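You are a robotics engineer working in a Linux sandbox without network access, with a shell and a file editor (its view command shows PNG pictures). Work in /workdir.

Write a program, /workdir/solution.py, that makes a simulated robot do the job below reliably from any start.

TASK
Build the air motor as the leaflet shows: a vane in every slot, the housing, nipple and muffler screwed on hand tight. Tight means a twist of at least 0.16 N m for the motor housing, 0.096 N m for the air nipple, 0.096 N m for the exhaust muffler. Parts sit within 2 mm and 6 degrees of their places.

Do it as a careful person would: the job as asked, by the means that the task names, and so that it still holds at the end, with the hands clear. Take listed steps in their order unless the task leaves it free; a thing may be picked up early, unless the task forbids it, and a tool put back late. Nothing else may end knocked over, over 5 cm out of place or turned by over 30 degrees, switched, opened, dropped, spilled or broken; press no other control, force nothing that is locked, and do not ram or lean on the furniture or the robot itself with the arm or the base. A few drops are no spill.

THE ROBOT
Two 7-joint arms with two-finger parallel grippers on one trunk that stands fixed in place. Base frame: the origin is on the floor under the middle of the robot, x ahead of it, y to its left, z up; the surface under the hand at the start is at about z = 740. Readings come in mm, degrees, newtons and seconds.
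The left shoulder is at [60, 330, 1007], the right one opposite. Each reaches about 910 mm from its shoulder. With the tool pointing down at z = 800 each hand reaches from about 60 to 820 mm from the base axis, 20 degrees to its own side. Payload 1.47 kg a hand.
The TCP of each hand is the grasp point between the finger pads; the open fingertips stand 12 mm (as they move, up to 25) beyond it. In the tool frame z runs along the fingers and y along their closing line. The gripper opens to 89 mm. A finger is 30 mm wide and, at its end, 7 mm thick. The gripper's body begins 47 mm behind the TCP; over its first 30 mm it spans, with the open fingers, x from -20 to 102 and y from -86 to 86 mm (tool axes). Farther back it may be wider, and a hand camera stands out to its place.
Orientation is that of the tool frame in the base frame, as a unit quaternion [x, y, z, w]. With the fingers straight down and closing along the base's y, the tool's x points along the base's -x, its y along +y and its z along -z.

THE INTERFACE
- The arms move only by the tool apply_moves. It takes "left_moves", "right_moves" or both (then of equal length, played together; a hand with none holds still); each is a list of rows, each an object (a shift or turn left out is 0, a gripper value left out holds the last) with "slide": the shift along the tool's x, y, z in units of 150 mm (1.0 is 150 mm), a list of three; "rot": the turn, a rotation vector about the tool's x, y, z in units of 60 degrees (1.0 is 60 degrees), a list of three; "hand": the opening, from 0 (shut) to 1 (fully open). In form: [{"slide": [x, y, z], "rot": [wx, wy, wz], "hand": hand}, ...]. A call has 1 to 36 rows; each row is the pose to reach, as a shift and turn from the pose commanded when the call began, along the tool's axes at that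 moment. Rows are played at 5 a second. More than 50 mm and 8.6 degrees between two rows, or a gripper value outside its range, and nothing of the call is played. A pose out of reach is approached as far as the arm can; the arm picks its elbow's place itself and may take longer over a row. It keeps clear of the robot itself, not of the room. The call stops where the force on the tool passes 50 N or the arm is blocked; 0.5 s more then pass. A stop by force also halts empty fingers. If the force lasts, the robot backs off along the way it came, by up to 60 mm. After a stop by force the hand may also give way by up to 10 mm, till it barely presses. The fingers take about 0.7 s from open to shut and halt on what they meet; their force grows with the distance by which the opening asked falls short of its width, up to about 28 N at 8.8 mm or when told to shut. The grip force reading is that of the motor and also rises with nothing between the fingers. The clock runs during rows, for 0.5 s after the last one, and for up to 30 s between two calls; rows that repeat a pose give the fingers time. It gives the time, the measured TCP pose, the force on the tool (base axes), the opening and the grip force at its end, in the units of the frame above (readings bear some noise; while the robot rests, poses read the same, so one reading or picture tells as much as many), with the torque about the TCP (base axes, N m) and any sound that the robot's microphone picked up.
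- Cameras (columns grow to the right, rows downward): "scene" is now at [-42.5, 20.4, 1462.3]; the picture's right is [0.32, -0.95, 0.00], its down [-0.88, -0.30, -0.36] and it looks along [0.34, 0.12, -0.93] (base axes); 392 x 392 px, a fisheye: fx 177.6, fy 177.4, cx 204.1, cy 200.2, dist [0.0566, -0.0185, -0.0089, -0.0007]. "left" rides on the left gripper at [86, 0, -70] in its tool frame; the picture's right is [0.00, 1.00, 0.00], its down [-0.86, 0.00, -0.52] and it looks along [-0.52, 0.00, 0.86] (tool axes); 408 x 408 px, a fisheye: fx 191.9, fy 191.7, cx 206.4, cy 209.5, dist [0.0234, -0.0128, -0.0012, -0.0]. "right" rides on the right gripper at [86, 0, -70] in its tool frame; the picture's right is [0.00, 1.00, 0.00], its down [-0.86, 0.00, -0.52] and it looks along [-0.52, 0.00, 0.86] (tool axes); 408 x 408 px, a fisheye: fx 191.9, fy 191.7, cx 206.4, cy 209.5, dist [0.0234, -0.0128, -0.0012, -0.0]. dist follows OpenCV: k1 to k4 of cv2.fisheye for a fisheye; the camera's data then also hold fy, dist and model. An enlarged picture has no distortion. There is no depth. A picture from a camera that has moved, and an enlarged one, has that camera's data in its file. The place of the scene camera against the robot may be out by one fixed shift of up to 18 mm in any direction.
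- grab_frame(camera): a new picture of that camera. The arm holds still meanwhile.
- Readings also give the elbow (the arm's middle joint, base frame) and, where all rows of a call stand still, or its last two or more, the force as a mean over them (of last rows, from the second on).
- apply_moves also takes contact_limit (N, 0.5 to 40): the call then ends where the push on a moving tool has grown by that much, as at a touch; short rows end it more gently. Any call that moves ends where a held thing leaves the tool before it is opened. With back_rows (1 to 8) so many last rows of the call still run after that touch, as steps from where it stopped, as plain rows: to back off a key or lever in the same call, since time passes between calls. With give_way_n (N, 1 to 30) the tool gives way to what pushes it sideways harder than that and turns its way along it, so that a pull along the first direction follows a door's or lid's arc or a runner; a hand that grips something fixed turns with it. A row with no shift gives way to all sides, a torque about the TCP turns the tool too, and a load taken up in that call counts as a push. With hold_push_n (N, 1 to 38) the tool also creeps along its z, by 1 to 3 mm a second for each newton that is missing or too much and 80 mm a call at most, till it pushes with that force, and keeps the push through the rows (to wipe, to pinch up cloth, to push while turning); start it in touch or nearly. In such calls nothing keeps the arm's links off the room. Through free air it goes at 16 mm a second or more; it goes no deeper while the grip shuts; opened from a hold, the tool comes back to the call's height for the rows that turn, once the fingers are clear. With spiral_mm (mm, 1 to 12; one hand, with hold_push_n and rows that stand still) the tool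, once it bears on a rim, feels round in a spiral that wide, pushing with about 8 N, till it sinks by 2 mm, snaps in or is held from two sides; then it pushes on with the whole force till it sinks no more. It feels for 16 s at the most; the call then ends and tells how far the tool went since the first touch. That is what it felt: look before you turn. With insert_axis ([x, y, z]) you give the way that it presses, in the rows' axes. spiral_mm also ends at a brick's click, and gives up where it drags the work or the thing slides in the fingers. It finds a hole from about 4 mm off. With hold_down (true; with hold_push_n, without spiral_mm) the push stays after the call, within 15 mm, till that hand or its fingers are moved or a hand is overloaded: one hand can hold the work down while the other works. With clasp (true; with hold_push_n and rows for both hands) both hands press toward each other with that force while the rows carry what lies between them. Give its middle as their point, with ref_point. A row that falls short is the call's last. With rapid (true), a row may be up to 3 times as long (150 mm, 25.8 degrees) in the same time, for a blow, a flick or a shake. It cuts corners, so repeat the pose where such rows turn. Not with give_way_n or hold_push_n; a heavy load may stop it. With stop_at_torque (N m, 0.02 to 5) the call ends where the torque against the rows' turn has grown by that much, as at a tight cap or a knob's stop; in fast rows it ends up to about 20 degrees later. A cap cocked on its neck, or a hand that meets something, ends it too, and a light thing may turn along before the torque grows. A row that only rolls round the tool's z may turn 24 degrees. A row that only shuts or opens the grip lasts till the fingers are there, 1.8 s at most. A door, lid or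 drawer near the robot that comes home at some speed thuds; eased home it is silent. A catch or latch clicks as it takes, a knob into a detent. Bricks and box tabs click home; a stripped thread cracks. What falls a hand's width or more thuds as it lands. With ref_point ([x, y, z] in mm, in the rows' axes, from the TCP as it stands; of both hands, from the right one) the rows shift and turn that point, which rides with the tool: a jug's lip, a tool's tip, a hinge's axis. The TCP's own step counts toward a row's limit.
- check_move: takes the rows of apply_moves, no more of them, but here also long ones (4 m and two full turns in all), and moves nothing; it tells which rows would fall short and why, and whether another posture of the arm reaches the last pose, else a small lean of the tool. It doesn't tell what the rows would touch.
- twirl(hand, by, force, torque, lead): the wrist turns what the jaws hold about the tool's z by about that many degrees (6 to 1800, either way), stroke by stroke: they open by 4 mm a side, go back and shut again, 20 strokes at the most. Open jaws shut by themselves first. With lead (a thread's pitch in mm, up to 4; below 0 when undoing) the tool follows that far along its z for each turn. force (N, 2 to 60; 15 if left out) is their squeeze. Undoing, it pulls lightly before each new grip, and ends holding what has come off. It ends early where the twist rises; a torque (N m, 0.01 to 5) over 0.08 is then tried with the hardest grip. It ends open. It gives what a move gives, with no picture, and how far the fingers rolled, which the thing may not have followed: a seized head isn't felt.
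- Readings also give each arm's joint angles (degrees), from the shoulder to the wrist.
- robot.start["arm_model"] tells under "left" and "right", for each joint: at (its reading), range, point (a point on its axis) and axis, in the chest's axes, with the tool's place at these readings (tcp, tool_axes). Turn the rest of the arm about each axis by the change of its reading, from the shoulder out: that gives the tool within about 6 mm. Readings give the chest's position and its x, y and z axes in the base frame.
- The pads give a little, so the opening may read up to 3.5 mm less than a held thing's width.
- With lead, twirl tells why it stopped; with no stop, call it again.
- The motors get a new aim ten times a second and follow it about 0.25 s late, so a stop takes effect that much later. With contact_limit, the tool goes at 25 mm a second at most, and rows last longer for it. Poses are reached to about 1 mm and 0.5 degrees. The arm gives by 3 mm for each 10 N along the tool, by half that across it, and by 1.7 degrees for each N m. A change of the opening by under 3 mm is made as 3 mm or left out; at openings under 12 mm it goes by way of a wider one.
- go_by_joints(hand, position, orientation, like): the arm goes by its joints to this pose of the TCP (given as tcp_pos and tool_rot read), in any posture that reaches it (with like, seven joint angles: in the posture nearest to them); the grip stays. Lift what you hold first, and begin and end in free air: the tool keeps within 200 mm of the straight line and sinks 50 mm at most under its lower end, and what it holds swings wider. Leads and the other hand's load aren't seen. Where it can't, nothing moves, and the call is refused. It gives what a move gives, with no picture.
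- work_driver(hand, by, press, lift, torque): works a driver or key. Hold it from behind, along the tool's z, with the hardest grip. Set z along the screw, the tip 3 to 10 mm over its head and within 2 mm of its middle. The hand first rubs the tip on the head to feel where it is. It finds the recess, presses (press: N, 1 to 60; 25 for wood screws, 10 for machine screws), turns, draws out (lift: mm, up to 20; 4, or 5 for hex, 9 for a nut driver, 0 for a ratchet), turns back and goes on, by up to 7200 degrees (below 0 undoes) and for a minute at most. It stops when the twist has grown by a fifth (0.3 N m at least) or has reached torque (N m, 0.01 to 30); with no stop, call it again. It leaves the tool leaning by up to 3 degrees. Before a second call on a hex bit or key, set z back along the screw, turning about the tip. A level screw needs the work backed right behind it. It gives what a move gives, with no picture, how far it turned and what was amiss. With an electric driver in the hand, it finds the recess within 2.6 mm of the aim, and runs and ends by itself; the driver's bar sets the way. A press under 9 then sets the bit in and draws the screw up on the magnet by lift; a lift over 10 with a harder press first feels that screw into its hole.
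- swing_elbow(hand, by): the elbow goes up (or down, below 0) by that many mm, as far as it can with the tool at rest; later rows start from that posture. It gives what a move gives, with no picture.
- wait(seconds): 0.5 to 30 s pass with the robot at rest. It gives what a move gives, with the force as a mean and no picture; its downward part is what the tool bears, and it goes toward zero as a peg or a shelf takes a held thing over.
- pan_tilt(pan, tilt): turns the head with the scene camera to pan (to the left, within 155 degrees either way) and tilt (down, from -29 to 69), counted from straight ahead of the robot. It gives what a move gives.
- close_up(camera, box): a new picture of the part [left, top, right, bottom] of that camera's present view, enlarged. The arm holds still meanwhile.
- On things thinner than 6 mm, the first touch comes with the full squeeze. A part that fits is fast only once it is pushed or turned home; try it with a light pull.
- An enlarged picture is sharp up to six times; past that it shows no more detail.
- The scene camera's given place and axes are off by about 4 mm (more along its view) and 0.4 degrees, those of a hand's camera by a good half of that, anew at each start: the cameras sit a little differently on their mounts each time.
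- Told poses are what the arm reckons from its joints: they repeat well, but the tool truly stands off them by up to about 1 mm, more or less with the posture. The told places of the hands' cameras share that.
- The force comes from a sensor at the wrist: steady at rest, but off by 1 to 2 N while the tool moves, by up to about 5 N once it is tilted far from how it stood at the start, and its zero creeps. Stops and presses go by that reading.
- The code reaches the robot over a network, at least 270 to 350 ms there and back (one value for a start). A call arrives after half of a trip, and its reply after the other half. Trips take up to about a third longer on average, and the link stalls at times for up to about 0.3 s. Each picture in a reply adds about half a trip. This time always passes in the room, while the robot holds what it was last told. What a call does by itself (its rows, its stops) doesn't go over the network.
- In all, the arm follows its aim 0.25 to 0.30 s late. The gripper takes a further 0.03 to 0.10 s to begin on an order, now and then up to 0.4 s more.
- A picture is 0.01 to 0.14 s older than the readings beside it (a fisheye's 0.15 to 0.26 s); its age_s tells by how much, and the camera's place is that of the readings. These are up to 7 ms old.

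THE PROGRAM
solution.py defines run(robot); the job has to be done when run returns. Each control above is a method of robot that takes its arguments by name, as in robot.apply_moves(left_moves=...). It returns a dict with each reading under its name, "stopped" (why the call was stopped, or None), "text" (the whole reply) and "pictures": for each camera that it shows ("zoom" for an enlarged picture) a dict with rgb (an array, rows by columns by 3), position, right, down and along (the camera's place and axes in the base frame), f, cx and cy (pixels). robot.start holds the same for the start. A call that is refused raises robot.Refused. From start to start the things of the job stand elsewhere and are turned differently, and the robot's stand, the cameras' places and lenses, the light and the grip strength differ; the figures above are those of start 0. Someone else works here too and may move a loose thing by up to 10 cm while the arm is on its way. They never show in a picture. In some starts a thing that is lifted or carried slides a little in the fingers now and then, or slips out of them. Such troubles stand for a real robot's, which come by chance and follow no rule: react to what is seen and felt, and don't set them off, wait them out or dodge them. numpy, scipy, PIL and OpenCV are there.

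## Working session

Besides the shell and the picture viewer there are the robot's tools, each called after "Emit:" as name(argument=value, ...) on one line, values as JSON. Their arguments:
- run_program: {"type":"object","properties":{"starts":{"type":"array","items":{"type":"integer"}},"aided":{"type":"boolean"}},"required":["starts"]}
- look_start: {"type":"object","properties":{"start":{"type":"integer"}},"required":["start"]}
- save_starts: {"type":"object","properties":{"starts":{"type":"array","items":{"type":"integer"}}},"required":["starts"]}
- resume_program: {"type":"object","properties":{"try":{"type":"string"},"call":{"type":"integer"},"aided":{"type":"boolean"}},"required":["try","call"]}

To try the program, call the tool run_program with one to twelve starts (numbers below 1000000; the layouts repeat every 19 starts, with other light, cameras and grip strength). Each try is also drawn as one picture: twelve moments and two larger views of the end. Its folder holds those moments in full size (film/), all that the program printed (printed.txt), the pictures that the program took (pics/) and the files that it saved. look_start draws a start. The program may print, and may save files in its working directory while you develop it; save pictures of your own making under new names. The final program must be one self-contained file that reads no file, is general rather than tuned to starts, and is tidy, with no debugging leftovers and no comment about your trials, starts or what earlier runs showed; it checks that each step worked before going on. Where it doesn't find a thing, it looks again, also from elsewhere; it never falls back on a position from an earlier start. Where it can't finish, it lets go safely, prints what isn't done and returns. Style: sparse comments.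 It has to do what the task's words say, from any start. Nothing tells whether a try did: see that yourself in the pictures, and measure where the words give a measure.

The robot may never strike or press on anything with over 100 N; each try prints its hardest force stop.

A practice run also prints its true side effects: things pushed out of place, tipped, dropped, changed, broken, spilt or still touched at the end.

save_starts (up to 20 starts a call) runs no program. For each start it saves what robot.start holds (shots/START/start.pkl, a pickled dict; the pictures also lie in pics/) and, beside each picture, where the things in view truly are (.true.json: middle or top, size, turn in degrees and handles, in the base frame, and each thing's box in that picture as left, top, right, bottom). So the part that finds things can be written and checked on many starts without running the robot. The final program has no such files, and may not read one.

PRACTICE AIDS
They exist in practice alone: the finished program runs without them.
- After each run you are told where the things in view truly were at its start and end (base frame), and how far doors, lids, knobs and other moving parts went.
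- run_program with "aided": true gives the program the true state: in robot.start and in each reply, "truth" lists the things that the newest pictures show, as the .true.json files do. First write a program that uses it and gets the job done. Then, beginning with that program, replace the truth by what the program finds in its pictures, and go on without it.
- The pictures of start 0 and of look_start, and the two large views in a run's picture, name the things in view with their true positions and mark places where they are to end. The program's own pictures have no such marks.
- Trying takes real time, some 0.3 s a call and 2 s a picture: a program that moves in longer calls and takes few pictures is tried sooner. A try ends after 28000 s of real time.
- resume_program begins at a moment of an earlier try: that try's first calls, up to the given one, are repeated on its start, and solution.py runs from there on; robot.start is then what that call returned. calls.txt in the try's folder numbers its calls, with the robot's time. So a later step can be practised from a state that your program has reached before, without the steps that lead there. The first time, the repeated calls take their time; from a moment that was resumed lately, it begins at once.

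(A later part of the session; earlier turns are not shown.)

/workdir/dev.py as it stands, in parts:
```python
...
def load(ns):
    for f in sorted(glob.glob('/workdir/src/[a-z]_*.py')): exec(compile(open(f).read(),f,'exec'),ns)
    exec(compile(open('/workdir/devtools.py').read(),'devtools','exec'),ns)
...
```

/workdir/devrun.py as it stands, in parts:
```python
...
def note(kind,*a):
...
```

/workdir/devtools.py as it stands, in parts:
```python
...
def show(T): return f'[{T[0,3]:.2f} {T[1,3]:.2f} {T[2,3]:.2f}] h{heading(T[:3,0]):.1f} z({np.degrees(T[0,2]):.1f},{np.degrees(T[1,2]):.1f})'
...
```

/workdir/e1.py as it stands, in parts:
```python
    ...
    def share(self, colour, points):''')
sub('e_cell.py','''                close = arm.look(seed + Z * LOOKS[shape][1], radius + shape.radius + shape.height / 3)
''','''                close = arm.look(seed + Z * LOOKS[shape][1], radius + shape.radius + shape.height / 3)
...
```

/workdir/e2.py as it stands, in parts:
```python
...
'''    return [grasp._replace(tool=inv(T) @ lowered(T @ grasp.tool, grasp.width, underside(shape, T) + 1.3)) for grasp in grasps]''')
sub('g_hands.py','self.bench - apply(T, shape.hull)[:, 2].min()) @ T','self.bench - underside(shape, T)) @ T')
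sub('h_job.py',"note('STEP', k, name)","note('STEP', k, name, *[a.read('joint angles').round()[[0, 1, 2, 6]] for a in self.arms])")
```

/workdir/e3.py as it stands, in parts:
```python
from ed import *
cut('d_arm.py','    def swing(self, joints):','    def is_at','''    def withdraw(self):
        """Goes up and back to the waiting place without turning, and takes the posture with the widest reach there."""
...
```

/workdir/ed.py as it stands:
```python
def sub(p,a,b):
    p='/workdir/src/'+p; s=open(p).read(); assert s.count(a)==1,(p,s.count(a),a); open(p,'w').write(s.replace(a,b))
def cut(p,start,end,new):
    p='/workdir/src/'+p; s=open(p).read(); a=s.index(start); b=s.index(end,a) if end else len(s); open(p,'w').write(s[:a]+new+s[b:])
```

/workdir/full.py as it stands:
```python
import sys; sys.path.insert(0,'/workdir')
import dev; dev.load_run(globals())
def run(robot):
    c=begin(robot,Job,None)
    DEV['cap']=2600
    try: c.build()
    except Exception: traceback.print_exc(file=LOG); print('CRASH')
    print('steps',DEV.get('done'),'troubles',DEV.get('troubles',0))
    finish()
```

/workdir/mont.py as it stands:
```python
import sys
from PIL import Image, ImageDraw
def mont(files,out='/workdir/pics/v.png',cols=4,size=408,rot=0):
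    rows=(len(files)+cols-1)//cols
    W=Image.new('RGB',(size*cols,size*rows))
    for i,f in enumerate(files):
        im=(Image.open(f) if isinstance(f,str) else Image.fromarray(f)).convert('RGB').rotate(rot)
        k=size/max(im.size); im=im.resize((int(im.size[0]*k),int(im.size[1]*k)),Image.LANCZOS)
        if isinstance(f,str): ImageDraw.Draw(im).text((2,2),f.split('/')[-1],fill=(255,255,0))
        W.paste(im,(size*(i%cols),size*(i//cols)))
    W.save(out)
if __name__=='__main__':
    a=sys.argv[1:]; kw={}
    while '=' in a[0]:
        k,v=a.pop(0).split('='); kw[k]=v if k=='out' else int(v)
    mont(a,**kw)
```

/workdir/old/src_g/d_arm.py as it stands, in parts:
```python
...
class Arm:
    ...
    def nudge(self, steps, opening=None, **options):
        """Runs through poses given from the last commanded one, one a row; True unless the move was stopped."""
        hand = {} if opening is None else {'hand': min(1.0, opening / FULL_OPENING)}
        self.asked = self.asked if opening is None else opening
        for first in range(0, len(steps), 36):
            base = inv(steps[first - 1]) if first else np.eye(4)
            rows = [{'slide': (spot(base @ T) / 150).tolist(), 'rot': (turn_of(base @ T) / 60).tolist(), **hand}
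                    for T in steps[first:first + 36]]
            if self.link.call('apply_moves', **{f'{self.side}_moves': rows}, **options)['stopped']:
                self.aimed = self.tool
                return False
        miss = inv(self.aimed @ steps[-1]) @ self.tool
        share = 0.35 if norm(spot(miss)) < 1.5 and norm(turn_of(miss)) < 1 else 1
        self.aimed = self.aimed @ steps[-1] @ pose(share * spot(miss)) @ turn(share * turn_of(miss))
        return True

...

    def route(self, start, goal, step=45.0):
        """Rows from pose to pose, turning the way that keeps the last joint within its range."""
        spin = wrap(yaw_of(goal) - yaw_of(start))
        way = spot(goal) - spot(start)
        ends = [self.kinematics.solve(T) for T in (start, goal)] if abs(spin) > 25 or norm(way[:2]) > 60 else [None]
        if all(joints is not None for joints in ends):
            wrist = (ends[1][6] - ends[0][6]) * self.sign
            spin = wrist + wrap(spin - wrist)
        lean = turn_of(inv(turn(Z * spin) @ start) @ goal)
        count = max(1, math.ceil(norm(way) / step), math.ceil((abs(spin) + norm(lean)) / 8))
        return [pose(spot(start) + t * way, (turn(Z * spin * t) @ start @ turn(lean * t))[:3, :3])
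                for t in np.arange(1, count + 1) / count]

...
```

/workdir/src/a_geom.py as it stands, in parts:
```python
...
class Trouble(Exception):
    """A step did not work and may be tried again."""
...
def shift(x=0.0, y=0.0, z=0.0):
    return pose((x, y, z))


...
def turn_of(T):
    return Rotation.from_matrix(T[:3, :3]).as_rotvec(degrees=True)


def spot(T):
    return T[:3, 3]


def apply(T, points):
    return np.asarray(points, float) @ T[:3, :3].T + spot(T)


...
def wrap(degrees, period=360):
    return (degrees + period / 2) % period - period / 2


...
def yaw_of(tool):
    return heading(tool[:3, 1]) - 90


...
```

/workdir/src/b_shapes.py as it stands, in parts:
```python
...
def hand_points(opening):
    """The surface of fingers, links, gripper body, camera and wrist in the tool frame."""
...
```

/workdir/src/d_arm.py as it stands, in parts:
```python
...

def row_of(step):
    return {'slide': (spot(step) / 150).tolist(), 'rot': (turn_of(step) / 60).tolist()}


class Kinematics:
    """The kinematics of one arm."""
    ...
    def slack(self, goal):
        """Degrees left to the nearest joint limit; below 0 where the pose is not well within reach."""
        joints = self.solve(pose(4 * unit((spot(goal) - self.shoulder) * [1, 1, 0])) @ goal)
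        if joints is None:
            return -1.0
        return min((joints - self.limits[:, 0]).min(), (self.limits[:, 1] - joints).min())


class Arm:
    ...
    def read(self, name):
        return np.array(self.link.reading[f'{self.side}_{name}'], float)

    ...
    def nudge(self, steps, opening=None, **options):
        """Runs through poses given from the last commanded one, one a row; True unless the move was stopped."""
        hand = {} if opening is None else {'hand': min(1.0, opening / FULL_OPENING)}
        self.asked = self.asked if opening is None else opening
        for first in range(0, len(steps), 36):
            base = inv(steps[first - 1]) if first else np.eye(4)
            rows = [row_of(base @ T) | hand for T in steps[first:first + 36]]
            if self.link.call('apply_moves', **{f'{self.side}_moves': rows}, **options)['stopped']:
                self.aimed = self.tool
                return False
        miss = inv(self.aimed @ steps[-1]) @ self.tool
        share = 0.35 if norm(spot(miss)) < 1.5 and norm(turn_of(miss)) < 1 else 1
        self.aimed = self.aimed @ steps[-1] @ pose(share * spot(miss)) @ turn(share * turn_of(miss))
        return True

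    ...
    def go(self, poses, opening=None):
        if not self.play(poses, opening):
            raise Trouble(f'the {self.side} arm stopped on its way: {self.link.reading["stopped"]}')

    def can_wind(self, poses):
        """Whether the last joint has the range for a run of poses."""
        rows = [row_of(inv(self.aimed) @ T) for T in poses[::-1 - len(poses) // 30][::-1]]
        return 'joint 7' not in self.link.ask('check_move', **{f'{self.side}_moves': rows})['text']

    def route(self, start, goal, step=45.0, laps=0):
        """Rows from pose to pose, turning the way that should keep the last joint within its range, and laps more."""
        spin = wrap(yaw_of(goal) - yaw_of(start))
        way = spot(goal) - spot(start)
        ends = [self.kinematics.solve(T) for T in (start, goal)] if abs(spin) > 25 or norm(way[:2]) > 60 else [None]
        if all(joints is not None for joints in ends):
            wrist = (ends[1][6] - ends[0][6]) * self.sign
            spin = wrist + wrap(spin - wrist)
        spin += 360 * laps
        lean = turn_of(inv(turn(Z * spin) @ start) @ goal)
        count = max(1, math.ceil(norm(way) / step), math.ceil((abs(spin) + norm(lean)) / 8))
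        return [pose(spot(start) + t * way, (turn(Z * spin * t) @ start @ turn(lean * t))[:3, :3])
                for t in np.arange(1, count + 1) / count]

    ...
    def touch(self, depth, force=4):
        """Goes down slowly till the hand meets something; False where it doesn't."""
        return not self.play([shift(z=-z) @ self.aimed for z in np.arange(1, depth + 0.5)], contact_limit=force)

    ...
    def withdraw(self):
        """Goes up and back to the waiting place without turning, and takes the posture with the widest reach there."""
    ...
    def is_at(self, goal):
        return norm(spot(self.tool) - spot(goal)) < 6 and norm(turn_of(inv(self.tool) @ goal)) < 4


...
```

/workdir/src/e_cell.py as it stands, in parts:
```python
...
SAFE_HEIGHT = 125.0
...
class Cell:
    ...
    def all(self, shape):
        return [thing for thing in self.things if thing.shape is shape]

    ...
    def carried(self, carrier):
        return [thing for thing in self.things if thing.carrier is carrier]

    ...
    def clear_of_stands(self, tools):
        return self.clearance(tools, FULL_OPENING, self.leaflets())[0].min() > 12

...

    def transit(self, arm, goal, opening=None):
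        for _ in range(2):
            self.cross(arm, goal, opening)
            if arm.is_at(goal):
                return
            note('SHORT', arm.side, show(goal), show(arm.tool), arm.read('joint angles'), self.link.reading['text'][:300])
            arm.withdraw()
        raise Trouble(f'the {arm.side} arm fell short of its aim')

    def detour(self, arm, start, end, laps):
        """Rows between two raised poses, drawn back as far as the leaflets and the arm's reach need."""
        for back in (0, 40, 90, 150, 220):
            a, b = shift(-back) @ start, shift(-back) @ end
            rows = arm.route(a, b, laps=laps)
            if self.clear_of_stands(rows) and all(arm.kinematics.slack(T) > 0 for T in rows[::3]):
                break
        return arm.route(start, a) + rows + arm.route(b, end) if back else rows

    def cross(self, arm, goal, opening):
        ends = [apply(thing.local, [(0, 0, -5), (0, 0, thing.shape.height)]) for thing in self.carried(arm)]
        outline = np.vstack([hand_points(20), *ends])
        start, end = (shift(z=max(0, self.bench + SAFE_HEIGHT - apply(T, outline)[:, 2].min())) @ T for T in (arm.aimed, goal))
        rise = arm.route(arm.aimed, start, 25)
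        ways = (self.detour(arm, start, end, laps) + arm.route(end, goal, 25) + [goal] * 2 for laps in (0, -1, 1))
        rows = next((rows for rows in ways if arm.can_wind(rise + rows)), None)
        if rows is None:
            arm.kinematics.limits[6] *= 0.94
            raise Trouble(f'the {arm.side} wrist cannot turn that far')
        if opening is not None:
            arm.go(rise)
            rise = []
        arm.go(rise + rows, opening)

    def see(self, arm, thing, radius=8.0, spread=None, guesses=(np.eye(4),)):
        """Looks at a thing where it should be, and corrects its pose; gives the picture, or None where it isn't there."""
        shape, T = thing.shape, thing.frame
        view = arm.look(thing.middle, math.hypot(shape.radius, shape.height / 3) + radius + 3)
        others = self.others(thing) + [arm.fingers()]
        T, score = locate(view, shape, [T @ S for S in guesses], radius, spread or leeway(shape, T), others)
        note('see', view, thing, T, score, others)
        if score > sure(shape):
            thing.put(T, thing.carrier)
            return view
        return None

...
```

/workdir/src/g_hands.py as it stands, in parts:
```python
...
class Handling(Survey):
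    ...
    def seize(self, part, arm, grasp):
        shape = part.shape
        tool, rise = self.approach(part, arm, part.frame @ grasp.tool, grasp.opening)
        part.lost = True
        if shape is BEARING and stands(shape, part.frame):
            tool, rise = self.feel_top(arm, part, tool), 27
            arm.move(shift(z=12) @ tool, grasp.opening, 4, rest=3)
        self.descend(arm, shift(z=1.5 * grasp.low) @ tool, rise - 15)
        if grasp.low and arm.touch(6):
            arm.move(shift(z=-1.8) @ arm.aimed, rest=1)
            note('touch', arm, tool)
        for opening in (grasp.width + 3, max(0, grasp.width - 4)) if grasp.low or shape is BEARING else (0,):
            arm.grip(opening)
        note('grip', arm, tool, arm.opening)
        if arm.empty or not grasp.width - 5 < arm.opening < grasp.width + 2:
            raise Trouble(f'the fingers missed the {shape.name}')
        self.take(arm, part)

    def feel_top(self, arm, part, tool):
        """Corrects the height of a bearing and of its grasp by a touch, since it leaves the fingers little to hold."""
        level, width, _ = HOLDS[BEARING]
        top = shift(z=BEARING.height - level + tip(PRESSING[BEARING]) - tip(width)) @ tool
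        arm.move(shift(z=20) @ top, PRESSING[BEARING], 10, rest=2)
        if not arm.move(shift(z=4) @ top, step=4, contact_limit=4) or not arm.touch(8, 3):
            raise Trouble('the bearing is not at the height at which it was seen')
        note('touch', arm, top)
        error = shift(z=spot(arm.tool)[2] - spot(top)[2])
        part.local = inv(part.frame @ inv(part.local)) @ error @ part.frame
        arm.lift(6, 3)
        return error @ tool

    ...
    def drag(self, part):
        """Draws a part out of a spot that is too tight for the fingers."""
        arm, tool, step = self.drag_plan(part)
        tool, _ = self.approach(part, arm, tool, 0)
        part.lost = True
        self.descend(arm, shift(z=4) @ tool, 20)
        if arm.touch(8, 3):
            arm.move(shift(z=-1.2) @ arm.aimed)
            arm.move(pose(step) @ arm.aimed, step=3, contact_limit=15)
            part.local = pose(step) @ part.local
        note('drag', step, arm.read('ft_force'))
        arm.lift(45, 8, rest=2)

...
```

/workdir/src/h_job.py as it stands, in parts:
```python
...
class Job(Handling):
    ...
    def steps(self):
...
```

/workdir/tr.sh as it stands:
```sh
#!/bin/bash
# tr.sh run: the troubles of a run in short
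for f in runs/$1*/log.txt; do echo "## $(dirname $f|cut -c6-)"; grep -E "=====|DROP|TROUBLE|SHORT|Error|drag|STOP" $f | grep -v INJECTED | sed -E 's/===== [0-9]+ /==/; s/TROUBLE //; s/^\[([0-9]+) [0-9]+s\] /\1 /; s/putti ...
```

```bash
cd /workdir/runs/039_start56 && awk -F'[][ ]' '$2<=88' log.txt | cut -c1-170 | tail -22; python3 ../../mont.py cols=3 size=420 o072.jpg $(ls o0[0-6]*.jpg | tail -2); cd ..; for s in 57 58 59 61 62 63 64 65 66; do echo "## $s"; grep -E "TROUBLE" 039_start$s/log.txt | grep -v -E "fell short|cannot turn" | cut -c1-90 | head -5; done
```

```text
[75 121s] TROUBLE the bearing is not at the height at which it was seen
[88 137s] inspect bearing 0.94 [677.86 -132.07 762.69] h-9.8 z(0.2,-0.2) seed [ 678.59 -133.68  769.95]
[88 137s] plan bearing right [677.87 -132.08 791.71] h-99.8 z(-0.0,0.0) [477.87 80.07 769.02] h-60.1 z(0.0,0.0)
left_tcp_pos: [300.2, 450.6, 998.9]
left_tool_rot: [-0.707, 0.708, 0.0, 0.001]
left_ft_force: [-0.2, 0.1, -0.2]
left_ft_torque: [0.0, -0.03, 0.01]
left_opening: 25.9
left_grasp_force: 9.6
l
left_tcp_pos: [98.4, 436.3, 993.1]
left_tool_rot: [-0.65, 0.76, -0.003, 0.002]
left_ft_force: [0.1, -0.1, -0.3]
left_ft_torque: [0.02, 0.02, 0.01]
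left_opening: 25.9
left_grasp_force: 9.7
left_tcp_pos: [104.5, 430.2, 993.5]
left_tool_rot: [-0.629, 0.778, -0.001, -0.001]
left_ft_force: [0.1, 0.3, -0.2]
left_ft_torque: [-0.04, 0.01, 0.01]
left_opening: 25.9
left_grasp_force: 10.1
## 57
[119 187s] TROUBLE the left arm stopped on its way: stopped in row 4 (left hand): the held
[314 570s] TROUBLE the right arm stopped on its way: stopped in row 11 (right hand): the h
[320 576s] TROUBLE the right arm stopped on its way: stopped in row 3 (right hand): the fo
[455 1007s] TROUBLE the vane is not to be seen
[608 1467s] TROUBLE the vane is not to be seen
## 58
## 59
[274 443s] TROUBLE the hand cannot bring the vane to its place
## 61
## 62
[86 137s] TROUBLE the left arm stopped on its way: stopped in row 7 (left hand): the held 
[148 238s] TROUBLE the liner is not where it was
[360 606s] TROUBLE the left arm stopped on its way: stopped in row 10 (left hand): the hel
[414 722s] TROUBLE the left arm stopped on its way: stopped in row 15 (left hand): the hel
[511 918s] TROUBLE the left arm stopped on its way: stopped in row 17 (left hand): the hel
## 63
## 64
[74 117s] TROUBLE the left arm stopped on its way: stopped in row 11 (left hand): the held
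## 65
## 66
[338 573s] TROUBLE the housing is not in the fingers as it was
```

View /workdir/pics/v.png

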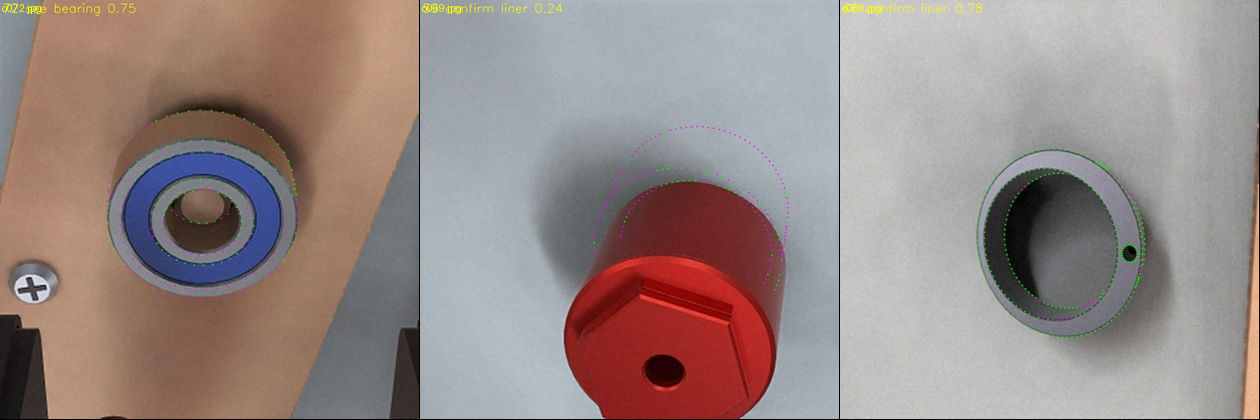

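```bash
cd /workdir/runs/039_start56 && grep -E "^\[" log.txt | awk -F'[][ ]' '$2<=88'  | cut -c1-170 | tail -12; sed -n 66,76p calls.txt; grep -h "see bearing\|touch off" ../039_start6[1-6]/log.txt ../032_start*/log.txt | grep -v "d \[.* 2[56]\.\| 7[56]\." | cut -c1-100 | head -40; python3 - <<'E'
import pickle,glob,numpy as np
np.set_printoptions(precision=1,suppress=True)
for f in sorted(glob.glob('/workdir/runs/039_start*')):
    s=sorted(glob.glob(f+'/state*.pkl'),key=lambda f:int(f.split('state')[-1][:-4]))[1]
    print(f[-7:],[m[:3,3] for m in pickle.load(open(s,'rb'))['mounts']])
E
```

```text
[41 58s] confirm nipple 0.48 [518.48 -164.75 748.31] h110.1 z(53.8,19.7) d [0. 0. 0.] r [ 0. -0. -0.]
[53 78s] inspect nipple 0.47 [517.62 -163.58 745.73] h110.0 z(53.8,19.6) seed [ 539.19 -135.14  748.5 ]
[58 89s] confirm end plate 0.95 [572.95 104.10 739.95] h132.1 z(-0.0,0.0) d [0. 0. 0.] r [-0. -0. -0.]
[59 89s] confirm liner 0.24 [558.98 -56.86 740.00] h-149.6 z(0.0,-0.0) d [0. 0. 0.] r [ 0.  0. -0.]
[66 101s] confirm liner 0.78 [651.07 325.94 740.00] h176.6 z(0.0,-0.0) d [0. 0. 0.] r [ 0.  0. -0.]
[66 101s] ===== 1 first bearing [-21.  16.  16. -94.] [ -21.  -43.   -5. -113.]
[66 101s] STATE 
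[66 101s] plan bearing right [676.81 -133.88 793.00] h-74.7 z(-0.0,0.0) [477.87 80.07 769.02] h-64.1 z(0.0,0.0)
[72 115s] see bearing 0.75 [678.59 -133.68 763.95] h1.2 z(-0.0,0.0) d [ 1.78 42.69 23.97] r [-0.  -0.   0.8]
[75 121s] TROUBLE the bearing is not at the height at which it was seen
[88 137s] inspect bearing 0.94 [677.86 -132.07 762.69] h-9.8 z(0.2,-0.2) seed [ 678.59 -133.68  769.95]
[88 137s] plan bearing right [677.87 -132.08 791.71] h-99.8 z(-0.0,0.0) [477.87 80.07 769.02] h-60.1 z(0.0,0.0)
66 102.6 s close_up
67 104.1 s check_move
68 107.3 s apply_moves
69 107.6 s check_move
70 108.7 s apply_moves
71 114.7 s apply_moves
72 115.0 s close_up
73 116.8 s apply_moves
74 118.6 s apply_moves
75 121.1 s apply_moves
76 122.3 s apply_moves
[72 119s] see bearing 0.81 [579.96 -82.95 763.97] h0.5 z(0.0,-0.0) d [ 0.6  43.79 23.98] r [0.  0.  
[75 125s] touch off [ 0.54 -0.14  0.08] [-0.2  0.  -0.2] F [-0.2  0.   0.7] stopped in row 8 (left h
[315 513s] see bearing 0.77 [579.65 -139.83 763.99] h0.0 z(0.0,-0.0) d [  0.27 -13.08  24.  ] r [ 0.
[318 520s] touch off [0.15 0.33 0.16] [-0.2  0.1  0. ] F [-0.1 -0.1  0.7] stopped in row 7 (right ha
[69 114s] see bearing 0.93 [578.96 -83.61 763.94] h-0.6 z(-0.0,0.0) d [-1.29 40.56 23.94] r [-0.   0
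[72 121s] touch off [ 0.44 -0.39 -0.89] [0.2 0.1 0.1] F [ 0.2 -0.6  0.6] stopped in row 8 (left hand
[113 179s] see bearing 0.82 [511.30 -93.45 739.97] h0.5 z(-0.0,0.0) d [-0.49 -0.69 -0.03] r [-0.  -0
[116 186s] touch off [-0.1  -0.56 -0.82] [-0. -0.  0.] F [-0.3 -0.4  0.2] stopped in row 8 (left han
[409 714s] touch off [-0.14 -0.04 -1.71] [ 0.  -0.2 -0.1] F [-1.2 -2.2  3.7] 
[441 778s] touch off [-0.03 -0.57 -1.18] [ 0.1 -0.1 -0.2] F [-2.  -1.8  6.1] 
[130 298s] see bearing 0.87 [579.98 -184.00 763.95] h-0.2 z(-0.0,0.0) d [ 0.45 42.46 23.96] r [-0. -
[133 304s] touch off [ 0.52  0.1  -0.1 ] [ 0.2  0.1 -0.2] F [0.1 0.  0.8] stopped in row 7 (right ha
[62 96s] see bearing 0.89 [631.04 -82.31 764.05] h0.1 z(0.0,-0.1) d [ 1.43 43.92 24.06] r [ 0.  0. -
[65 103s] touch off [0.66 0.31 1.4 ] [-0.2  0.1 -0.2] F [-0.5  0.2  0.8] stopped in row 7 (left hand
[101 160s] see bearing 0.78 [576.08 -51.44 740.04] h0.1 z(0.0,-0.0) d [0.4  0.18 0.04] r [0. 0. 0.]
[104 166s] touch off [ 0.12 -0.36  1.31] [-0.1  0.  -0.1] F [-0.2 -0.4  0.1] stopped in row 7 (left 
[50 81s] see bearing 0.93 [629.54 -283.32 763.93] h0.5 z(0.0,0.0) d [ 0.58 43.03 23.94] r [-0.   0. 
[53 87s] touch off [-0.04  0.42 -0.38] [-0.2 -0.   0. ] F [-0.3 -0.3  0. ] stopped in row 8 (right h
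[297 498s] see bearing 0.78 [629.43 -339.28 763.96] h-0.5 z(-0.0,-0.0) d [  0.42 -12.92  23.98] r [ 
[300 505s] touch off [ 0.26 -0.12 -0.51] [ 0.1  0.1 -0.2] F [-0.5  0.   0.6] stopped in row 7 (right
[327 552s] see bearing 0.89 [619.64 -70.66 816.73] h-120.1 z(0.5,1.0) d [-0.42  0.64 77.53] r [-1.  
[61 113s] see bearing 0.91 [529.88 -182.95 763.96] h-0.1 z(-0.0,0.0) d [ 0.87 41.9  23.97] r [-0. -0
[64 118s] touch off [-0.08 -0.05  0.19] [ 0.2 -0.  -0.1] F [0.4 0.  0.2] stopped in row 6 (right han
[275 497s] see bearing 0.77 [529.97 -239.48 763.97] h0.0 z(0.0,-0.0) d [  0.98 -14.62  23.98] r [0. 
[278 503s] touch off [0.73 0.38 0.18] [-0.2 -0.   0.1] F [0.3 0.5 0.3] stopped in row 7 (right hand)
[43 81s] see bearing 0.95 [629.93 -282.19 764.04] h-0.0 z(0.0,-0.0) d [ 0.44 42.92 24.05] r [ 0.  0.
[46 87s] touch off [ 0.77 -0.31  0.41] [-0.   0.2 -0.1] F [ 0.1 -0.1  0.4] stopped in row 7 (right h
[266 479s] see bearing 0.87 [629.45 -337.95 764.03] h-0.0 z(0.1,-0.0) d [ -0.03 -12.84  24.04] r [0.
[269 485s] touch off [ 0.55 -0.74  0.52] [0.1 0.1 0.1] F [0.4 0.7 0.2] stopped in row 7 (right hand)
[63 136s] see bearing 0.92 [580.19 -132.96 764.02] h0.2 z(0.0,-0.0) d [-0.67 42.72 24.02] r [0. 0. 0
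[66 142s] touch off [ 0.41 -0.14  0.33] [-0.2  0.2 -0.1] F [0.1 0.  0.1] stopped in row 6 (right han
[281 540s] see bearing 0.89 [579.98 -189.22 764.01] h0.2 z(0.0,-0.0) d [ -1.05 -13.54  24.02] r [0. 
[284 546s] touch off [0.12 0.42 0.04] [-0.1  0.1  0.2] F [ 0.1 -0.1  0.2] stopped in row 7 (right ha
[42 78s] see bearing 0.93 [531.36 -232.71 764.05] h-0.1 z(-0.0,-0.0) d [ 0.56 44.4  24.05] r [ 0.1 -
[45 85s] touch off [0.75 0.01 0.9 ] [-0.2  0.1  0. ] F [ 0.  -0.2  0.3] stopped in row 7 (right hand
[286 555s] see bearing 0.81 [530.32 -289.06 764.04] h-0.2 z(0.0,-0.0) d [ -0.45 -11.95  24.03] r [ 0
[289 562s] touch off [ 0.17 -0.34  0.31] [-0.1  0.1 -0. ] F [ 0.3 -0.5  0.3] stopped in row 7 (right
[51 100s] see bearing 0.80 [630.00 -182.68 764.00] h0.2 z(0.0,-0.0) d [ 0.09 43.15 24.01] r [ 0.  0.
[54 106s] touch off [ 0.8  -0.12  0.15] [-0.   0.2 -0. ] F [ 0.5 -0.3  0.7] stopped in row 7 (right 
[276 518s] see bearing 0.80 [630.02 -238.88 764.00] h-0.5 z(-0.0,-0.0) d [ -0.12 -13.05  24.01] r [ 
start56 [array([ 85.5,  -1.3, -65.9]), array([ 85.1,  -2.5, -68.1])]
start57 [array([ 84. ,   0.3, -68.5]), array([ 83.7,  -0.7, -70.6])]
start58 [array([ 82.7,  -1.7, -66.2]), array([ 84.3,   0.2, -68.7])]
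start59 [array([ 86.7,   0. , -73.4]), array([ 82.8,   1.9, -66. ])]
start61 [array([ 89.8,  -0.6, -73.7]), array([ 89.6,   1.6, -75. ])]
start62 [array([ 85.2,  -0. , -66.8]), array([ 86. ,   0.2, -70.7])]
start63 [array([ 88.5,   0.9, -71.4]), array([ 84.8,   0.1, -68.9])]
start64 [array([ 85.4,   0. , -72.5]), array([ 84.6,   2. , -69. ])]
start65 [array([ 88.2,   2. , -72.5]), array([ 85.4,   1.8, -68.8])]
start66 [array([ 86.9,  -2. , -72.6]), array([ 85.8,   0.3, -68.5])]
```

```bash
cd /workdir && cat > e4.py <<'E'
from ed import *
cut('d_arm.py','    def can_wind(self, poses):','        spin = wrap(yaw_of(goal)','''    def route(self, start, goal, step=45.0):
        """Rows from pose to pose, turning the way that keeps the last joint within its range."""
''')
sub('d_arm.py','''        spin += 360 * laps
''','')
sub('d_arm.py','''def row_of(step):
    return {'slide': (spot(step) / 150).tolist(), 'rot': (turn_of(step) / 60).tolist()}


''','')
sub('d_arm.py','''            rows = [row_of(base @ T) | hand for T in steps[first:first + 36]]
''','''            rows = [{'slide': (spot(base @ T) / 150).tolist(), 'rot': (turn_of(base @ T) / 60).tolist(), **hand}
                    for T in steps[first:first + 36]]
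''')
cut('e_cell.py','    def transit(self','    def see(self','''    def transit(self, arm, goal, opening=None):
        """Where the arm falls short on the way, it tries once more from a fresh posture."""
        ends = [apply(thing.local, [(0, 0, -5), (0, 0, thing.shape.height)]) for thing in self.carried(arm)]
        outline = np.vstack([hand_points(20), *ends])

        def raised(T):
            return shift(z=max(0, self.bench + SAFE_HEIGHT - apply(T, outline)[:, 2].min())) @ T

        for _ in range(2):
            start, end = raised(arm.aimed), raised(goal)
            rows = arm.route(arm.aimed, start, 25)
            if opening is not None and start[2, 3] > arm.aimed[2, 3]:
                arm.go(rows)
                rows = []
            arm.go(rows + self.crossing(arm, start, end) + [end] * 2, opening)
            if arm.is_at(end):
                if end[2, 3] > goal[2, 3]:
                    arm.go(arm.route(end, goal, 25) + [goal] * 2)
                if arm.is_at(goal):
                    return
            note('SHORT', arm.side, show(goal), show(arm.tool), arm.read('joint angles'))
            arm.withdraw()
        arm.kinematics.limits[6] *= 0.95
        raise Trouble(f'the {arm.side} arm fell short of its aim')

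    def crossing(self, arm, start, end):
        """Rows between two raised poses, drawn back as far as the leaflets and the arm's reach need."""
        for back in (0, 40, 90, 150, 220):
            a, b = shift(-back) @ start, shift(-back) @ end
            rows = arm.route(a, b)
            if self.clear_of_stands(rows) and all(arm.kinematics.slack(T) > 0 for T in rows[::3]):
                break
        return arm.route(start, a) + rows + arm.route(b, end) if back else rows

''')
sub('g_hands.py','not arm.touch(8, 3):','not arm.touch(12, 3):')
sub('g_hands.py','if arm.touch(8, 3):','if arm.touch(12, 3):')
sub('g_hands.py','arm.touch(6)','arm.touch(9)')
E
python3 e4.py; python3 lint.py | grep -v "undefined note"; grep -E "^\[(32[7-9]|33[0-9]|34[0-9]|35[0-9]|36[0-9]|37[0-9]) " runs/039_start66/log.txt | grep -v align| cut -c1-150 | head -24; cp full.py solution.py
```

```text
undefined show in transit
undefined show in pick
undefined DEV in build
unused globals ['Job']
unused methods ['build']
unknown attrs []
long lines [] lines 1894
[327 552s] see bearing 0.89 [619.64 -70.66 816.73] h-120.1 z(0.5,1.0) d [-0.42  0.64 77.53] r [-1.   0.5 -0. ]
[327 552s] SEAT bearing 77.53 76.0
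[327 552s] ===== 12 putting on the housing [-123.   81.  135.  -60.] [ 46.  36. -28. 135.]
[327 552s] STATE 
[327 552s] plan housing right [492.38 -434.82 800.97] h-16.6 z(-0.0,-0.0) [620.28 -70.24 827.47] h-15.1 z(-0.0,0.0)
[331 560s] see housing 0.85 [492.32 -434.66 739.89] h43.5 z(0.1,-0.0) d [-0.06  0.15 -0.11] r [0.  0.1 0.2]
[333 564s] down off [0.02 0.27 0.04] [ 0.1 -0.2  0. ] F [-0.4  0.3  0.2] 
[334 566s] grip off [ 0.12 -0.03  0.14] [ 0.1 -0.2  0. ] F [-0.3 -0.1  0.2] 64.8 
[338 573s] slid 0.16 0.22
[338 573s] held housing 0.22 [620.07 -70.20 859.83] h75.7 z(1.2,0.3) d [ 0.01 -0.12  3.57] r [-0.2 -1.2 -0.9]
[338 573s] TROUBLE the housing is not in the fingers as it was
[343 581s] slid 0.15 0.21
[343 581s] held housing 0.21 [490.45 -72.28 770.35] h-164.8 z(-0.0,0.1) d [-0.26 -0.11  4.34] r [-0.2  0.  -0.7]
[345 587s] lower off [ 0.74 -0.23 16.89] [-0.2 -0.1 -0. ] F [-0.2  0.2  0.3] 8.89 stopped in row 15 (right hand): the force on the tool changed by as 
[353 597s] confirm housing 0.91 [491.38 -72.96 738.73] h75.8 z(-0.1,0.0) d [-0.76  2.86 -1.27] r [-0.1 -0.  75.8]
[365 612s] inspect housing 0.85 [491.26 -72.68 738.94] h75.7 z(-0.0,0.1) seed [491.38 -72.96 738.73]
[365 612s] plan housing right [491.23 -72.62 800.97] h165.7 z(0.0,-0.0) [620.28 -70.24 827.47] h164.9 z(-0.0,0.0)
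[369 624s] see housing 0.81 [491.04 -72.33 739.93] h75.7 z(-0.0,0.0) d [-0.19  0.29 -0.07] r [-0. -0.  0.]
[371 628s] down off [0.38 0.4  0.49] [ 0.   0.  -0.2] F [-0.5  0.1  0.2] 
[372 630s] grip off [0.38 0.   0.69] [ 0.   0.  -0.2] F [-0.2  1.1  2.7] 64.8 
[376 639s] slid 0.78 0.78
[376 639s] held housing 0.78 [619.85 -70.14 863.71] h-75.0 z(0.2,-0.0) d [-0.08 -0.08  0.23] r [ 0.1 -0.1  0.1]
[377 639s] see manifold 0.99 [619.18 -70.77 738.93] h90.0 z(-0.0,0.0) d [-1.08 -0.54 -0.27] r [-0. -0.  0.]
[379 643s] slid 0.79 0.79
```

Emit:
run_program(starts=[68,69,70])

```text
start 68: the program ran to its end; ended at 1267 s after 688 calls; force stops 0; side effects: none; picture: runs/041_start68/film.png
truly, at the start (base frame, mm): motor bearing middle [580.0, -133.0, 768.0], turned -90.0 degrees; motor bearing middle [580.0, -189.0, 768.0], turned -90.0 degrees; cylinder liner middle [373.0, 310.0, 758.0], turned -142.0 degrees; slotted rotor middle [464.0, -292.0, 780.0], turned 69.0 degrees; rotor vane middle [460.0, 415.0, 762.0], turned 0.0 degrees; rotor vane middle [460.0, 379.0, 762.0], turned 0.0 degrees; rotor vane middle [460.0, 343.0, 762.0], turned 0.0 degrees; rotor vane middle [460.0, 307.0, 762.0], turned 0.0 degrees; rotor vane middle [460.0, 271.0, 762.0], turned 0.0 degrees; rotor vane middle [460.0, 235.0, 762.0], turned 0.0 degrees; end plate middle [631.0, 251.0, 747.0], turned 96.0 degrees; motor housing middle [409.0, 80.0, 774.0], turned -23.0 degrees; air nipple middle [499.0, 30.0, 748.0], turned -95.0 degrees; exhaust muffler middle [415.0, -99.0, 748.0], turned 32.0 degrees; motor manifold middle [570.0, 80.0, 777.0], turned -90.0 degrees; fuse leaflet middle [776.0, -140.0, 873.0], turned 90.0 degrees
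truly, at the end (base frame, mm): motor bearing middle [569.0, 81.0, 770.0], turned 91.0 degrees; motor bearing middle [569.0, 81.0, 820.0], turned 167.0 degrees; cylinder liner middle [570.0, 81.0, 792.0], turned -88.0 degrees; slotted rotor middle [569.0, 80.0, 806.0], turned 106.0 degrees; rotor vane middle [555.0, 76.0, 792.0], turned -164.0 degrees; rotor vane middle [566.0, 66.0, 792.0], turned -104.0 degrees; end plate middle [569.0, 81.0, 817.0], turned -90.0 degrees; motor housing middle [569.0, 81.0, 797.0], turned -39.0 degrees; air nipple middle [568.0, 147.0, 775.0], turned 32.0 degrees; exhaust muffler middle [570.0, 15.0, 774.0], turned 165.0 degrees; filter lid middle [445.0, 750.0, 754.0], turned -90.0 degrees; oil dipstick middle [585.0, 732.0, 785.0], turned -90.0 degrees
The air motor is built.
steps 17 troubles 3

start 69: the program ran to its end; ended at 1282 s after 703 calls; force stops 0; side effects: none; picture: runs/041_start69/film.png
truly, at the start (base frame, mm): motor bearing middle [530.0, -233.0, 768.0], turned -90.0 degrees; motor bearing middle [530.0, -289.0, 768.0], turned -90.0 degrees; cylinder liner middle [424.0, 29.0, 758.0], turned 91.0 degrees; slotted rotor middle [414.0, -119.0, 780.0], turned 90.0 degrees; rotor vane middle [410.0, 315.0, 762.0], turned 0.0 degrees; rotor vane middle [410.0, 279.0, 762.0], turned 0.0 degrees; rotor vane middle [410.0, 243.0, 762.0], turned 0.0 degrees; rotor vane middle [410.0, 207.0, 762.0], turned 0.0 degrees; rotor vane middle [410.0, 171.0, 762.0], turned 0.0 degrees; rotor vane middle [410.0, 135.0, 762.0], turned 0.0 degrees; end plate middle [382.0, 384.0, 747.0], turned 131.0 degrees; motor housing middle [349.0, -372.0, 774.0], turned 118.0 degrees; air nipple middle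 [435.0, -459.0, 748.0], turned -67.0 degrees; exhaust muffler middle [377.0, -272.0, 748.0], turned 89.0 degrees; motor manifold middle [520.0, -20.0, 777.0], turned -90.0 degrees; fuse leaflet middle [726.0, -240.0, 873.0], turned 90.0 degrees
truly, at the end (base frame, mm): motor bearing middle [518.0, -20.0, 770.0], turned -89.0 degrees; motor bearing middle [518.0, -20.0, 820.0], turned -89.0 degrees; cylinder liner middle [518.0, -20.0, 792.0], turned -90.0 degrees; slotted rotor middle [518.0, -20.0, 806.0], turned 89.0 degrees; end plate middle [518.0, -20.0, 817.0], turned -90.0 degrees; motor housing middle [518.0, -20.0, 797.0], turned -73.0 degrees; air nipple middle [517.0, 46.0, 775.0], turned 71.0 degrees; exhaust muffler middle [519.0, -86.0, 774.0], turned 109.0 degrees; filter lid middle [395.0, 650.0, 754.0], turned -90.0 degrees; oil dipstick middle [535.0, 632.0, 785.0], turned -90.0 degrees; acorn nut middle [465.0, 685.0, 750.0], turned -90.0 degrees; filter element middle [395.0, 730.0, 751.0], turned -90.0 degrees; acorn nut middle [465.0, 735.0, 750.0], turned -90.0 degrees
The air motor is built.
steps 17 troubles 2

start 70: the program ran to its end; ended at 1205 s after 672 calls; force stops 0; side effects: none; picture: runs/041_start70/film.png
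truly, at the start (base frame, mm): motor bearing middle [630.0, -183.0, 768.0], turned -90.0 degrees; motor bearing middle [630.0, -239.0, 768.0], turned -90.0 degrees; cylinder liner middle [627.0, 205.0, 758.0], turned -91.0 degrees; slotted rotor middle [485.0, -112.0, 780.0], turned 2.0 degrees; rotor vane middle [510.0, 365.0, 762.0], turned 0.0 degrees; rotor vane middle [510.0, 329.0, 762.0], turned 0.0 degrees; rotor vane middle [510.0, 293.0, 762.0], turned 0.0 degrees; rotor vane middle [510.0, 257.0, 762.0], turned 0.0 degrees; rotor vane middle [510.0, 221.0, 762.0], turned 0.0 degrees; rotor vane middle [510.0, 185.0, 762.0], turned 0.0 degrees; end plate middle [615.0, 395.0, 747.0], turned 74.0 degrees; motor housing middle [493.0, 73.0, 774.0], turned -140.0 degrees; air nipple middle [537.0, -193.0, 748.0], turned -162.0 degrees; exhaust muffler middle [653.0, -420.0, 748.0], turned 143.0 degrees; motor manifold middle [620.0, 30.0, 777.0], turned -90.0 degrees
truly, at the end (base frame, mm): motor bearing middle [594.0, 28.0, 770.0], turned 89.0 degrees; motor bearing middle [594.0, 28.0, 820.0], turned -151.0 degrees; cylinder liner middle [593.0, 28.0, 792.0], turned -91.0 degrees; slotted rotor middle [594.0, 28.0, 806.0], turned -75.0 degrees; end plate middle [594.0, 28.0, 817.0], turned -90.0 degrees; motor housing middle [594.0, 27.0, 797.0], turned -114.0 degrees; air nipple middle [594.0, 93.0, 775.0], turned 36.0 degrees; exhaust muffler middle [593.0, -39.0, 774.0], turned 107.0 degrees; filter lid middle [495.0, 700.0, 754.0], turned -90.0 degrees
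The air motor is built.
steps 17 troubles 0
```

```bash
cd /workdir && ./tr.sh 041 70; grep -h -B12 -A14 TROUBLE runs/041_start69/log.txt | grep -v "align\|STATE" | cut -c1-150 | head -50
```

```text
## 041_start68

89 ==rotor [ -4.  32.  37. -33.] [-125.   79.  135.  -62.]: 93 rotor is not where it was; 114 manifold is not where it was; 
541 ==muffler [-106.  -42.  116.   82.] [ -27.  -42.   -0. -117.]: 550 STOP stopped in row 7 (right hand): held thing left tool; commande; 550 right arm stopped on its way: stopped in row 7 (right hand): held ; 
last 594 ==screwing down muffler [ -30.  -42.    3. -119.] [-5. 28. 37. 93.
## 041_start69

67 ==liner [ -33.  -43.    5. -120.] [ -8.  34.  48. 144.]: 76 STOP stopped in row 5 (left hand): held thing left tool; commanded ; 76 left arm stopped on its way: stopped in row 5 (left hand): held thi; 97 liner is not where it was; 
451 ==nipple [-133.   72.  136.  -69.] [-25.  53.  78.  43.]: 461 SHORT right [499.71 55.38 829.08] h150.8 z(30.1,-16.6) [488.90 -6.; 
last 598 ==screwing down muffler [  9.  44.  56. -63.] [ -27.  -42.    0. -
## 041_start70

last 571 ==screwing down muffler [ 36.  31.  10. -66.] [ 27. -56. -37. -84.
[62 108s] see manifold 0.91 [519.58 -19.14 739.48] h89.9 z(0.0,-0.2) d [ 0.27  0.48 -0.27] r [0.1 0.  0. ]
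[64 115s] down off [ 0.72 -0.23  0.37] [-0.1  0.2 -0.3] F [-0.3  0.3  0.3] stopped in row 17 (right hand): the force on the tool changed by as much as
[66 117s] see manifold 0.91 [519.64 -18.93 739.68] h89.9 z(0.0,-0.3) d [0.07 0.21 0.2 ] r [ 0.   0.  -0.1]
[67 117s] see bearing 0.94 [519.54 -19.69 766.48] h-0.1 z(-0.2,0.2) d [-0.63  0.11 26.81] r [-0.5 -0.2 -0. ]
[67 117s] SEAT bearing 26.81 26.0
[67 117s] ===== 2 liner [ -33.  -43.    5. -120.] [ -8.  34.  48. 144.]
[67 117s] plan liner left [422.76 28.31 777.25] h-74.0 z(0.0,-0.0) [519.66 -19.27 811.09] h104.9 z(-0.0,0.3)
[71 132s] see liner 0.79 [423.49 29.66 739.79] h-90.0 z(-0.0,0.0) d [ 0.73  1.35 -0.05] r [-0. -0. -1.]
[73 136s] down off [-0.19  0.23 -0.1 ] [-0.3  0.   0.1] F [0.5 0.1 0. ] 
[74 138s] grip off [-0.09  0.23  0.1 ] [-0.3  0.   0.1] F [ 0.3  0.7 -0.1] 57.1 
[76 140s] STOP stopped in row 5 (left hand): the held thing left the tool; the commanded pose is now the measured one
[76 142s] TROUBLE the left arm stopped on its way: stopped in row 5 (left hand): the held thing left the tool; the commanded pose is now the measured 
[82 148s] confirm liner 0.87 [423.58 29.68 738.45] h-87.4 z(0.8,0.2) d [ 1.56 -3.36 -1.55] r [ -0.8   0.4 -87.4]
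[93 166s] inspect liner 0.82 [422.93 29.23 738.99] h-87.0 z(0.3,-0.1) seed [423.58  29.68 738.45]
[93 166s] plan liner left [423.02 29.19 777.25] h-72.0 z(-0.0,0.0) [519.66 -19.27 811.09] h104.9 z(-0.0,0.3)
[97 178s] see liner 0.05 [418.71 31.61 739.84] h-88.4 z(-0.0,0.0) d [-4.31  2.42 -0.  ] r [-0.  -0.  -1.4]
[97 178s] TROUBLE the liner is not where it was
[103 184s] confirm liner 0.39 [505.69 -22.07 799.52] h-90.7 z(-57.3,0.6) d [ 25.94 -28.17  59.52] r [ 68.  -72.3 -66.9]
[104 184s] confirm liner 0.47 [436.95 -0.80 763.89] h-111.9 z(55.7,-0.5) d [ 13.93 -30.    23.89] r [ -95.1   26.8 -121. ]
[105 184s] confirm liner 0.84 [378.03 -56.31 738.93] h-86.2 z(-1.1,0.1) d [ 0.28  3.59 -1.07] r [  0.7  -0.9 -86.2]
[117 213s] inspect liner 0.83 [378.27 -58.66 739.90] h-86.5 z(0.3,0.7) seed [378.03 -56.31 738.93]
[117 213s] plan liner right [378.36 -58.46 777.25] h108.5 z(0.0,-0.0) [519.66 -19.27 811.09] h-75.1 z(-0.0,0.3)
[121 226s] see liner 0.84 [379.10 -58.28 739.84] h-86.9 z(0.0,0.0) d [0.74 0.17 0.  ] r [-0.   0.  -0.4]
[123 230s] down off [-0.02  0.38 -0.15] [-0.2 -0.  -0.1] F [ 0.  -0.1 -0.1] 
[124 232s] grip off [ 0.08  0.38 -0.05] [-0.2 -0.  -0.1] F [-0.2 -0.7  0.7] 57.6 
[128 242s] slid 0.77 0.77
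[128 242s] held liner 0.77 [519.45 -20.11 821.79] h90.2 z(0.1,-0.8) d [ 0.73  0.01 -0.05] r [ 0.1 -0.5 -0.2]
[129 242s] see manifold 0.96 [519.67 -19.02 739.37] h89.9 z(0.0,-0.3) d [ 0.02 -0.09 -0.31] r [ 0. -0.  0.]
[131 245s] slid 0.78 0.78
[131 245s] held liner 0.78 [520.11 -19.32 819.41] h90.0 z(-0.1,-0.2) d [-0.    0.02 -0.02] r [ 0.1 -0.  -0.2]
```

```bash
cd /workdir && grep -A8 -B6 SHORT runs/041_start69/log.txt | cut -c1-220; grep -E "^\[(89|9[0-9]|1[0-3][0-9]) " runs/041_start68/log.txt | cut -c1-160 | head -20;  cd runs/041_start68; python3 ../../mont.py cols=3 size=420 o093.jpg o114.jpg
```

```text
[451 826s] ===== 14 putting on the nipple [-133.   72.  136.  -69.] [-25.  53.  78.  43.]
[451 826s] STATE 
[451 826s] plan nipple right [418.43 -468.03 768.57] h23.4 z(41.7,18.1) [499.86 55.48 796.87] h150.5 z(30.0,-16.8)
[455 835s] see nipple 0.73 [454.65 -450.31 748.21] h-66.4 z(-52.5,-22.9) d [ 0.36  2.17 -0.21] r [0.1 0.2 0.2]
[457 840s] down off [ 0.27 -0.04  0.28] [-0.1 -0.  -0.1] F [0.  0.4 0.5] 
[458 841s] grip off [ 0.17 -0.04  0.18] [-0.1  0.1 -0.1] F [-0.1  0.6  0.5] 12.1 
[461 854s] SHORT right [499.71 55.38 829.08] h150.8 z(30.1,-16.6) [488.90 -6.60 906.70] h179.0 z(25.0,-0.3) [-64.9 -96.3  73.6 121.1  89.   81.4 175.5]
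[467 872s] slid 0.49 0.61
[467 872s] held nipple 0.61 [517.72 44.73 789.70] h62.2 z(-1.7,2.2) d [-0.53 -0.16  1.32] r [ 0.  -2.8 -2. ]
[468 872s] see manifold 0.92 [518.04 -20.18 740.52] h91.1 z(0.1,0.0) d [0.35 0.05 0.83] r [-0.2  0.   0.5]
[468 872s] align off [-0.62 -0.1  -1.74] [-2.2 -1.8  1.2] F [0.2 0.3 0. ] 1.52 
[471 877s] slid 0.61 0.63
[471 877s] held nipple 0.61 [516.32 46.16 768.13] h61.1 z(-0.2,-0.1) d [ 0.05  0.02 -0.08] r [-0.  -0.3 -0.1]
[472 877s] see manifold 0.85 [518.26 -20.11 740.35] h91.0 z(0.1,0.1) d [ 0.22  0.08 -0.17] r [-0.  -0.  -0.1]
[472 877s] align off [-1.08 -0.01  0.77] [ 0.1 -0.3  0.1] F [ 0.   0.4 -0.2] 0.85 
[89 160s] see liner 0.78 [570.56 80.67 774.00] h92.8 z(0.1,-0.0) d [ 0.   -0.55 34.21] r [-0.   0.1  2.7]
[89 160s] SEAT liner 34.21 34.0
[89 160s] ===== 3 rotor [ -4.  32.  37. -33.] [-125.   79.  135.  -62.]
[89 160s] STATE 
[89 160s] plan rotor right [465.01 -292.42 819.01] h-51.4 z(-0.0,0.0) [570.00 80.57 845.40] h-44.9 z(0.0,0.1)
[93 173s] see rotor 0.02 [471.54 -301.30 740.00] h39.5 z(-0.0,0.0) d [ 6.52 -8.88 -0.  ] r [-0.  -0.   0.9]
[93 173s] TROUBLE the rotor is not where it was
[99 182s] confirm rotor 0.46 [414.70 -336.57 744.11] h-16.2 z(-26.1,-30.7) d [17.71 17.43  4.11] r [ 36.  -26.4  -7.8]
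[100 182s] confirm rotor 0.18 [538.57 -285.58 783.07] h-108.1 z(-50.6,1.2) d [73.56  6.84 43.07] r [  57.1 -107.3  -35.8]
[101 182s] confirm rotor 0.32 [623.90 -294.58 744.32] h78.6 z(43.1,-4.2) d [ 0.91 15.41  4.32] r [36.1 38.3 70.6]
[102 182s] confirm rotor 0.35 [299.52 -229.73 758.75] h-178.3 z(0.6,55.0) d [-23.47 -15.73  18.75] r [  -8.2 -104.2 -139. ]
[113 219s] inspect rotor 0.56 [410.90 -344.29 742.36] h-23.9 z(-21.9,-18.2) seed [ 414.7  -336.57  744.11]
[114 219s] see manifold 0.00 [570.01 80.71 739.79] h90.1 z(-0.0,-0.1) d [0. 0. 0.] r [ 0. -0. -0.]
[114 219s] TROUBLE the manifold is not where it was
[122 249s] see manifold 0.96 [569.50 79.13 739.84] h90.3 z(0.0,-0.0) d [ 1.15 -2.16 -0.16] r [0.  0.  0.3]
[123 249s] see liner 0.85 [569.90 79.72 775.34] h93.2 z(0.8,-0.0) d [ 0.58 -0.4  35.5 ] r [0.1 0.8 2.9]
[123 249s] SEAT liner 35.5 34.0
[123 249s] plan rotor right [380.73 -369.44 811.70] h22.3 z(21.9,18.2) [569.52 79.13 845.45] h30.3 z(-0.0,0.0)
[126 259s] see rotor 0.85 [407.72 -345.61 741.51] h-23.1 z(-18.4,-15.4) d [-3.18 -1.33 -1.64] r [-3.   4.  -0.3]
[128 264s] down off [-0.21 -0.02  0.04] [-0.   0.1 -0.2] F [-0.3  1.3  0.4] 
```

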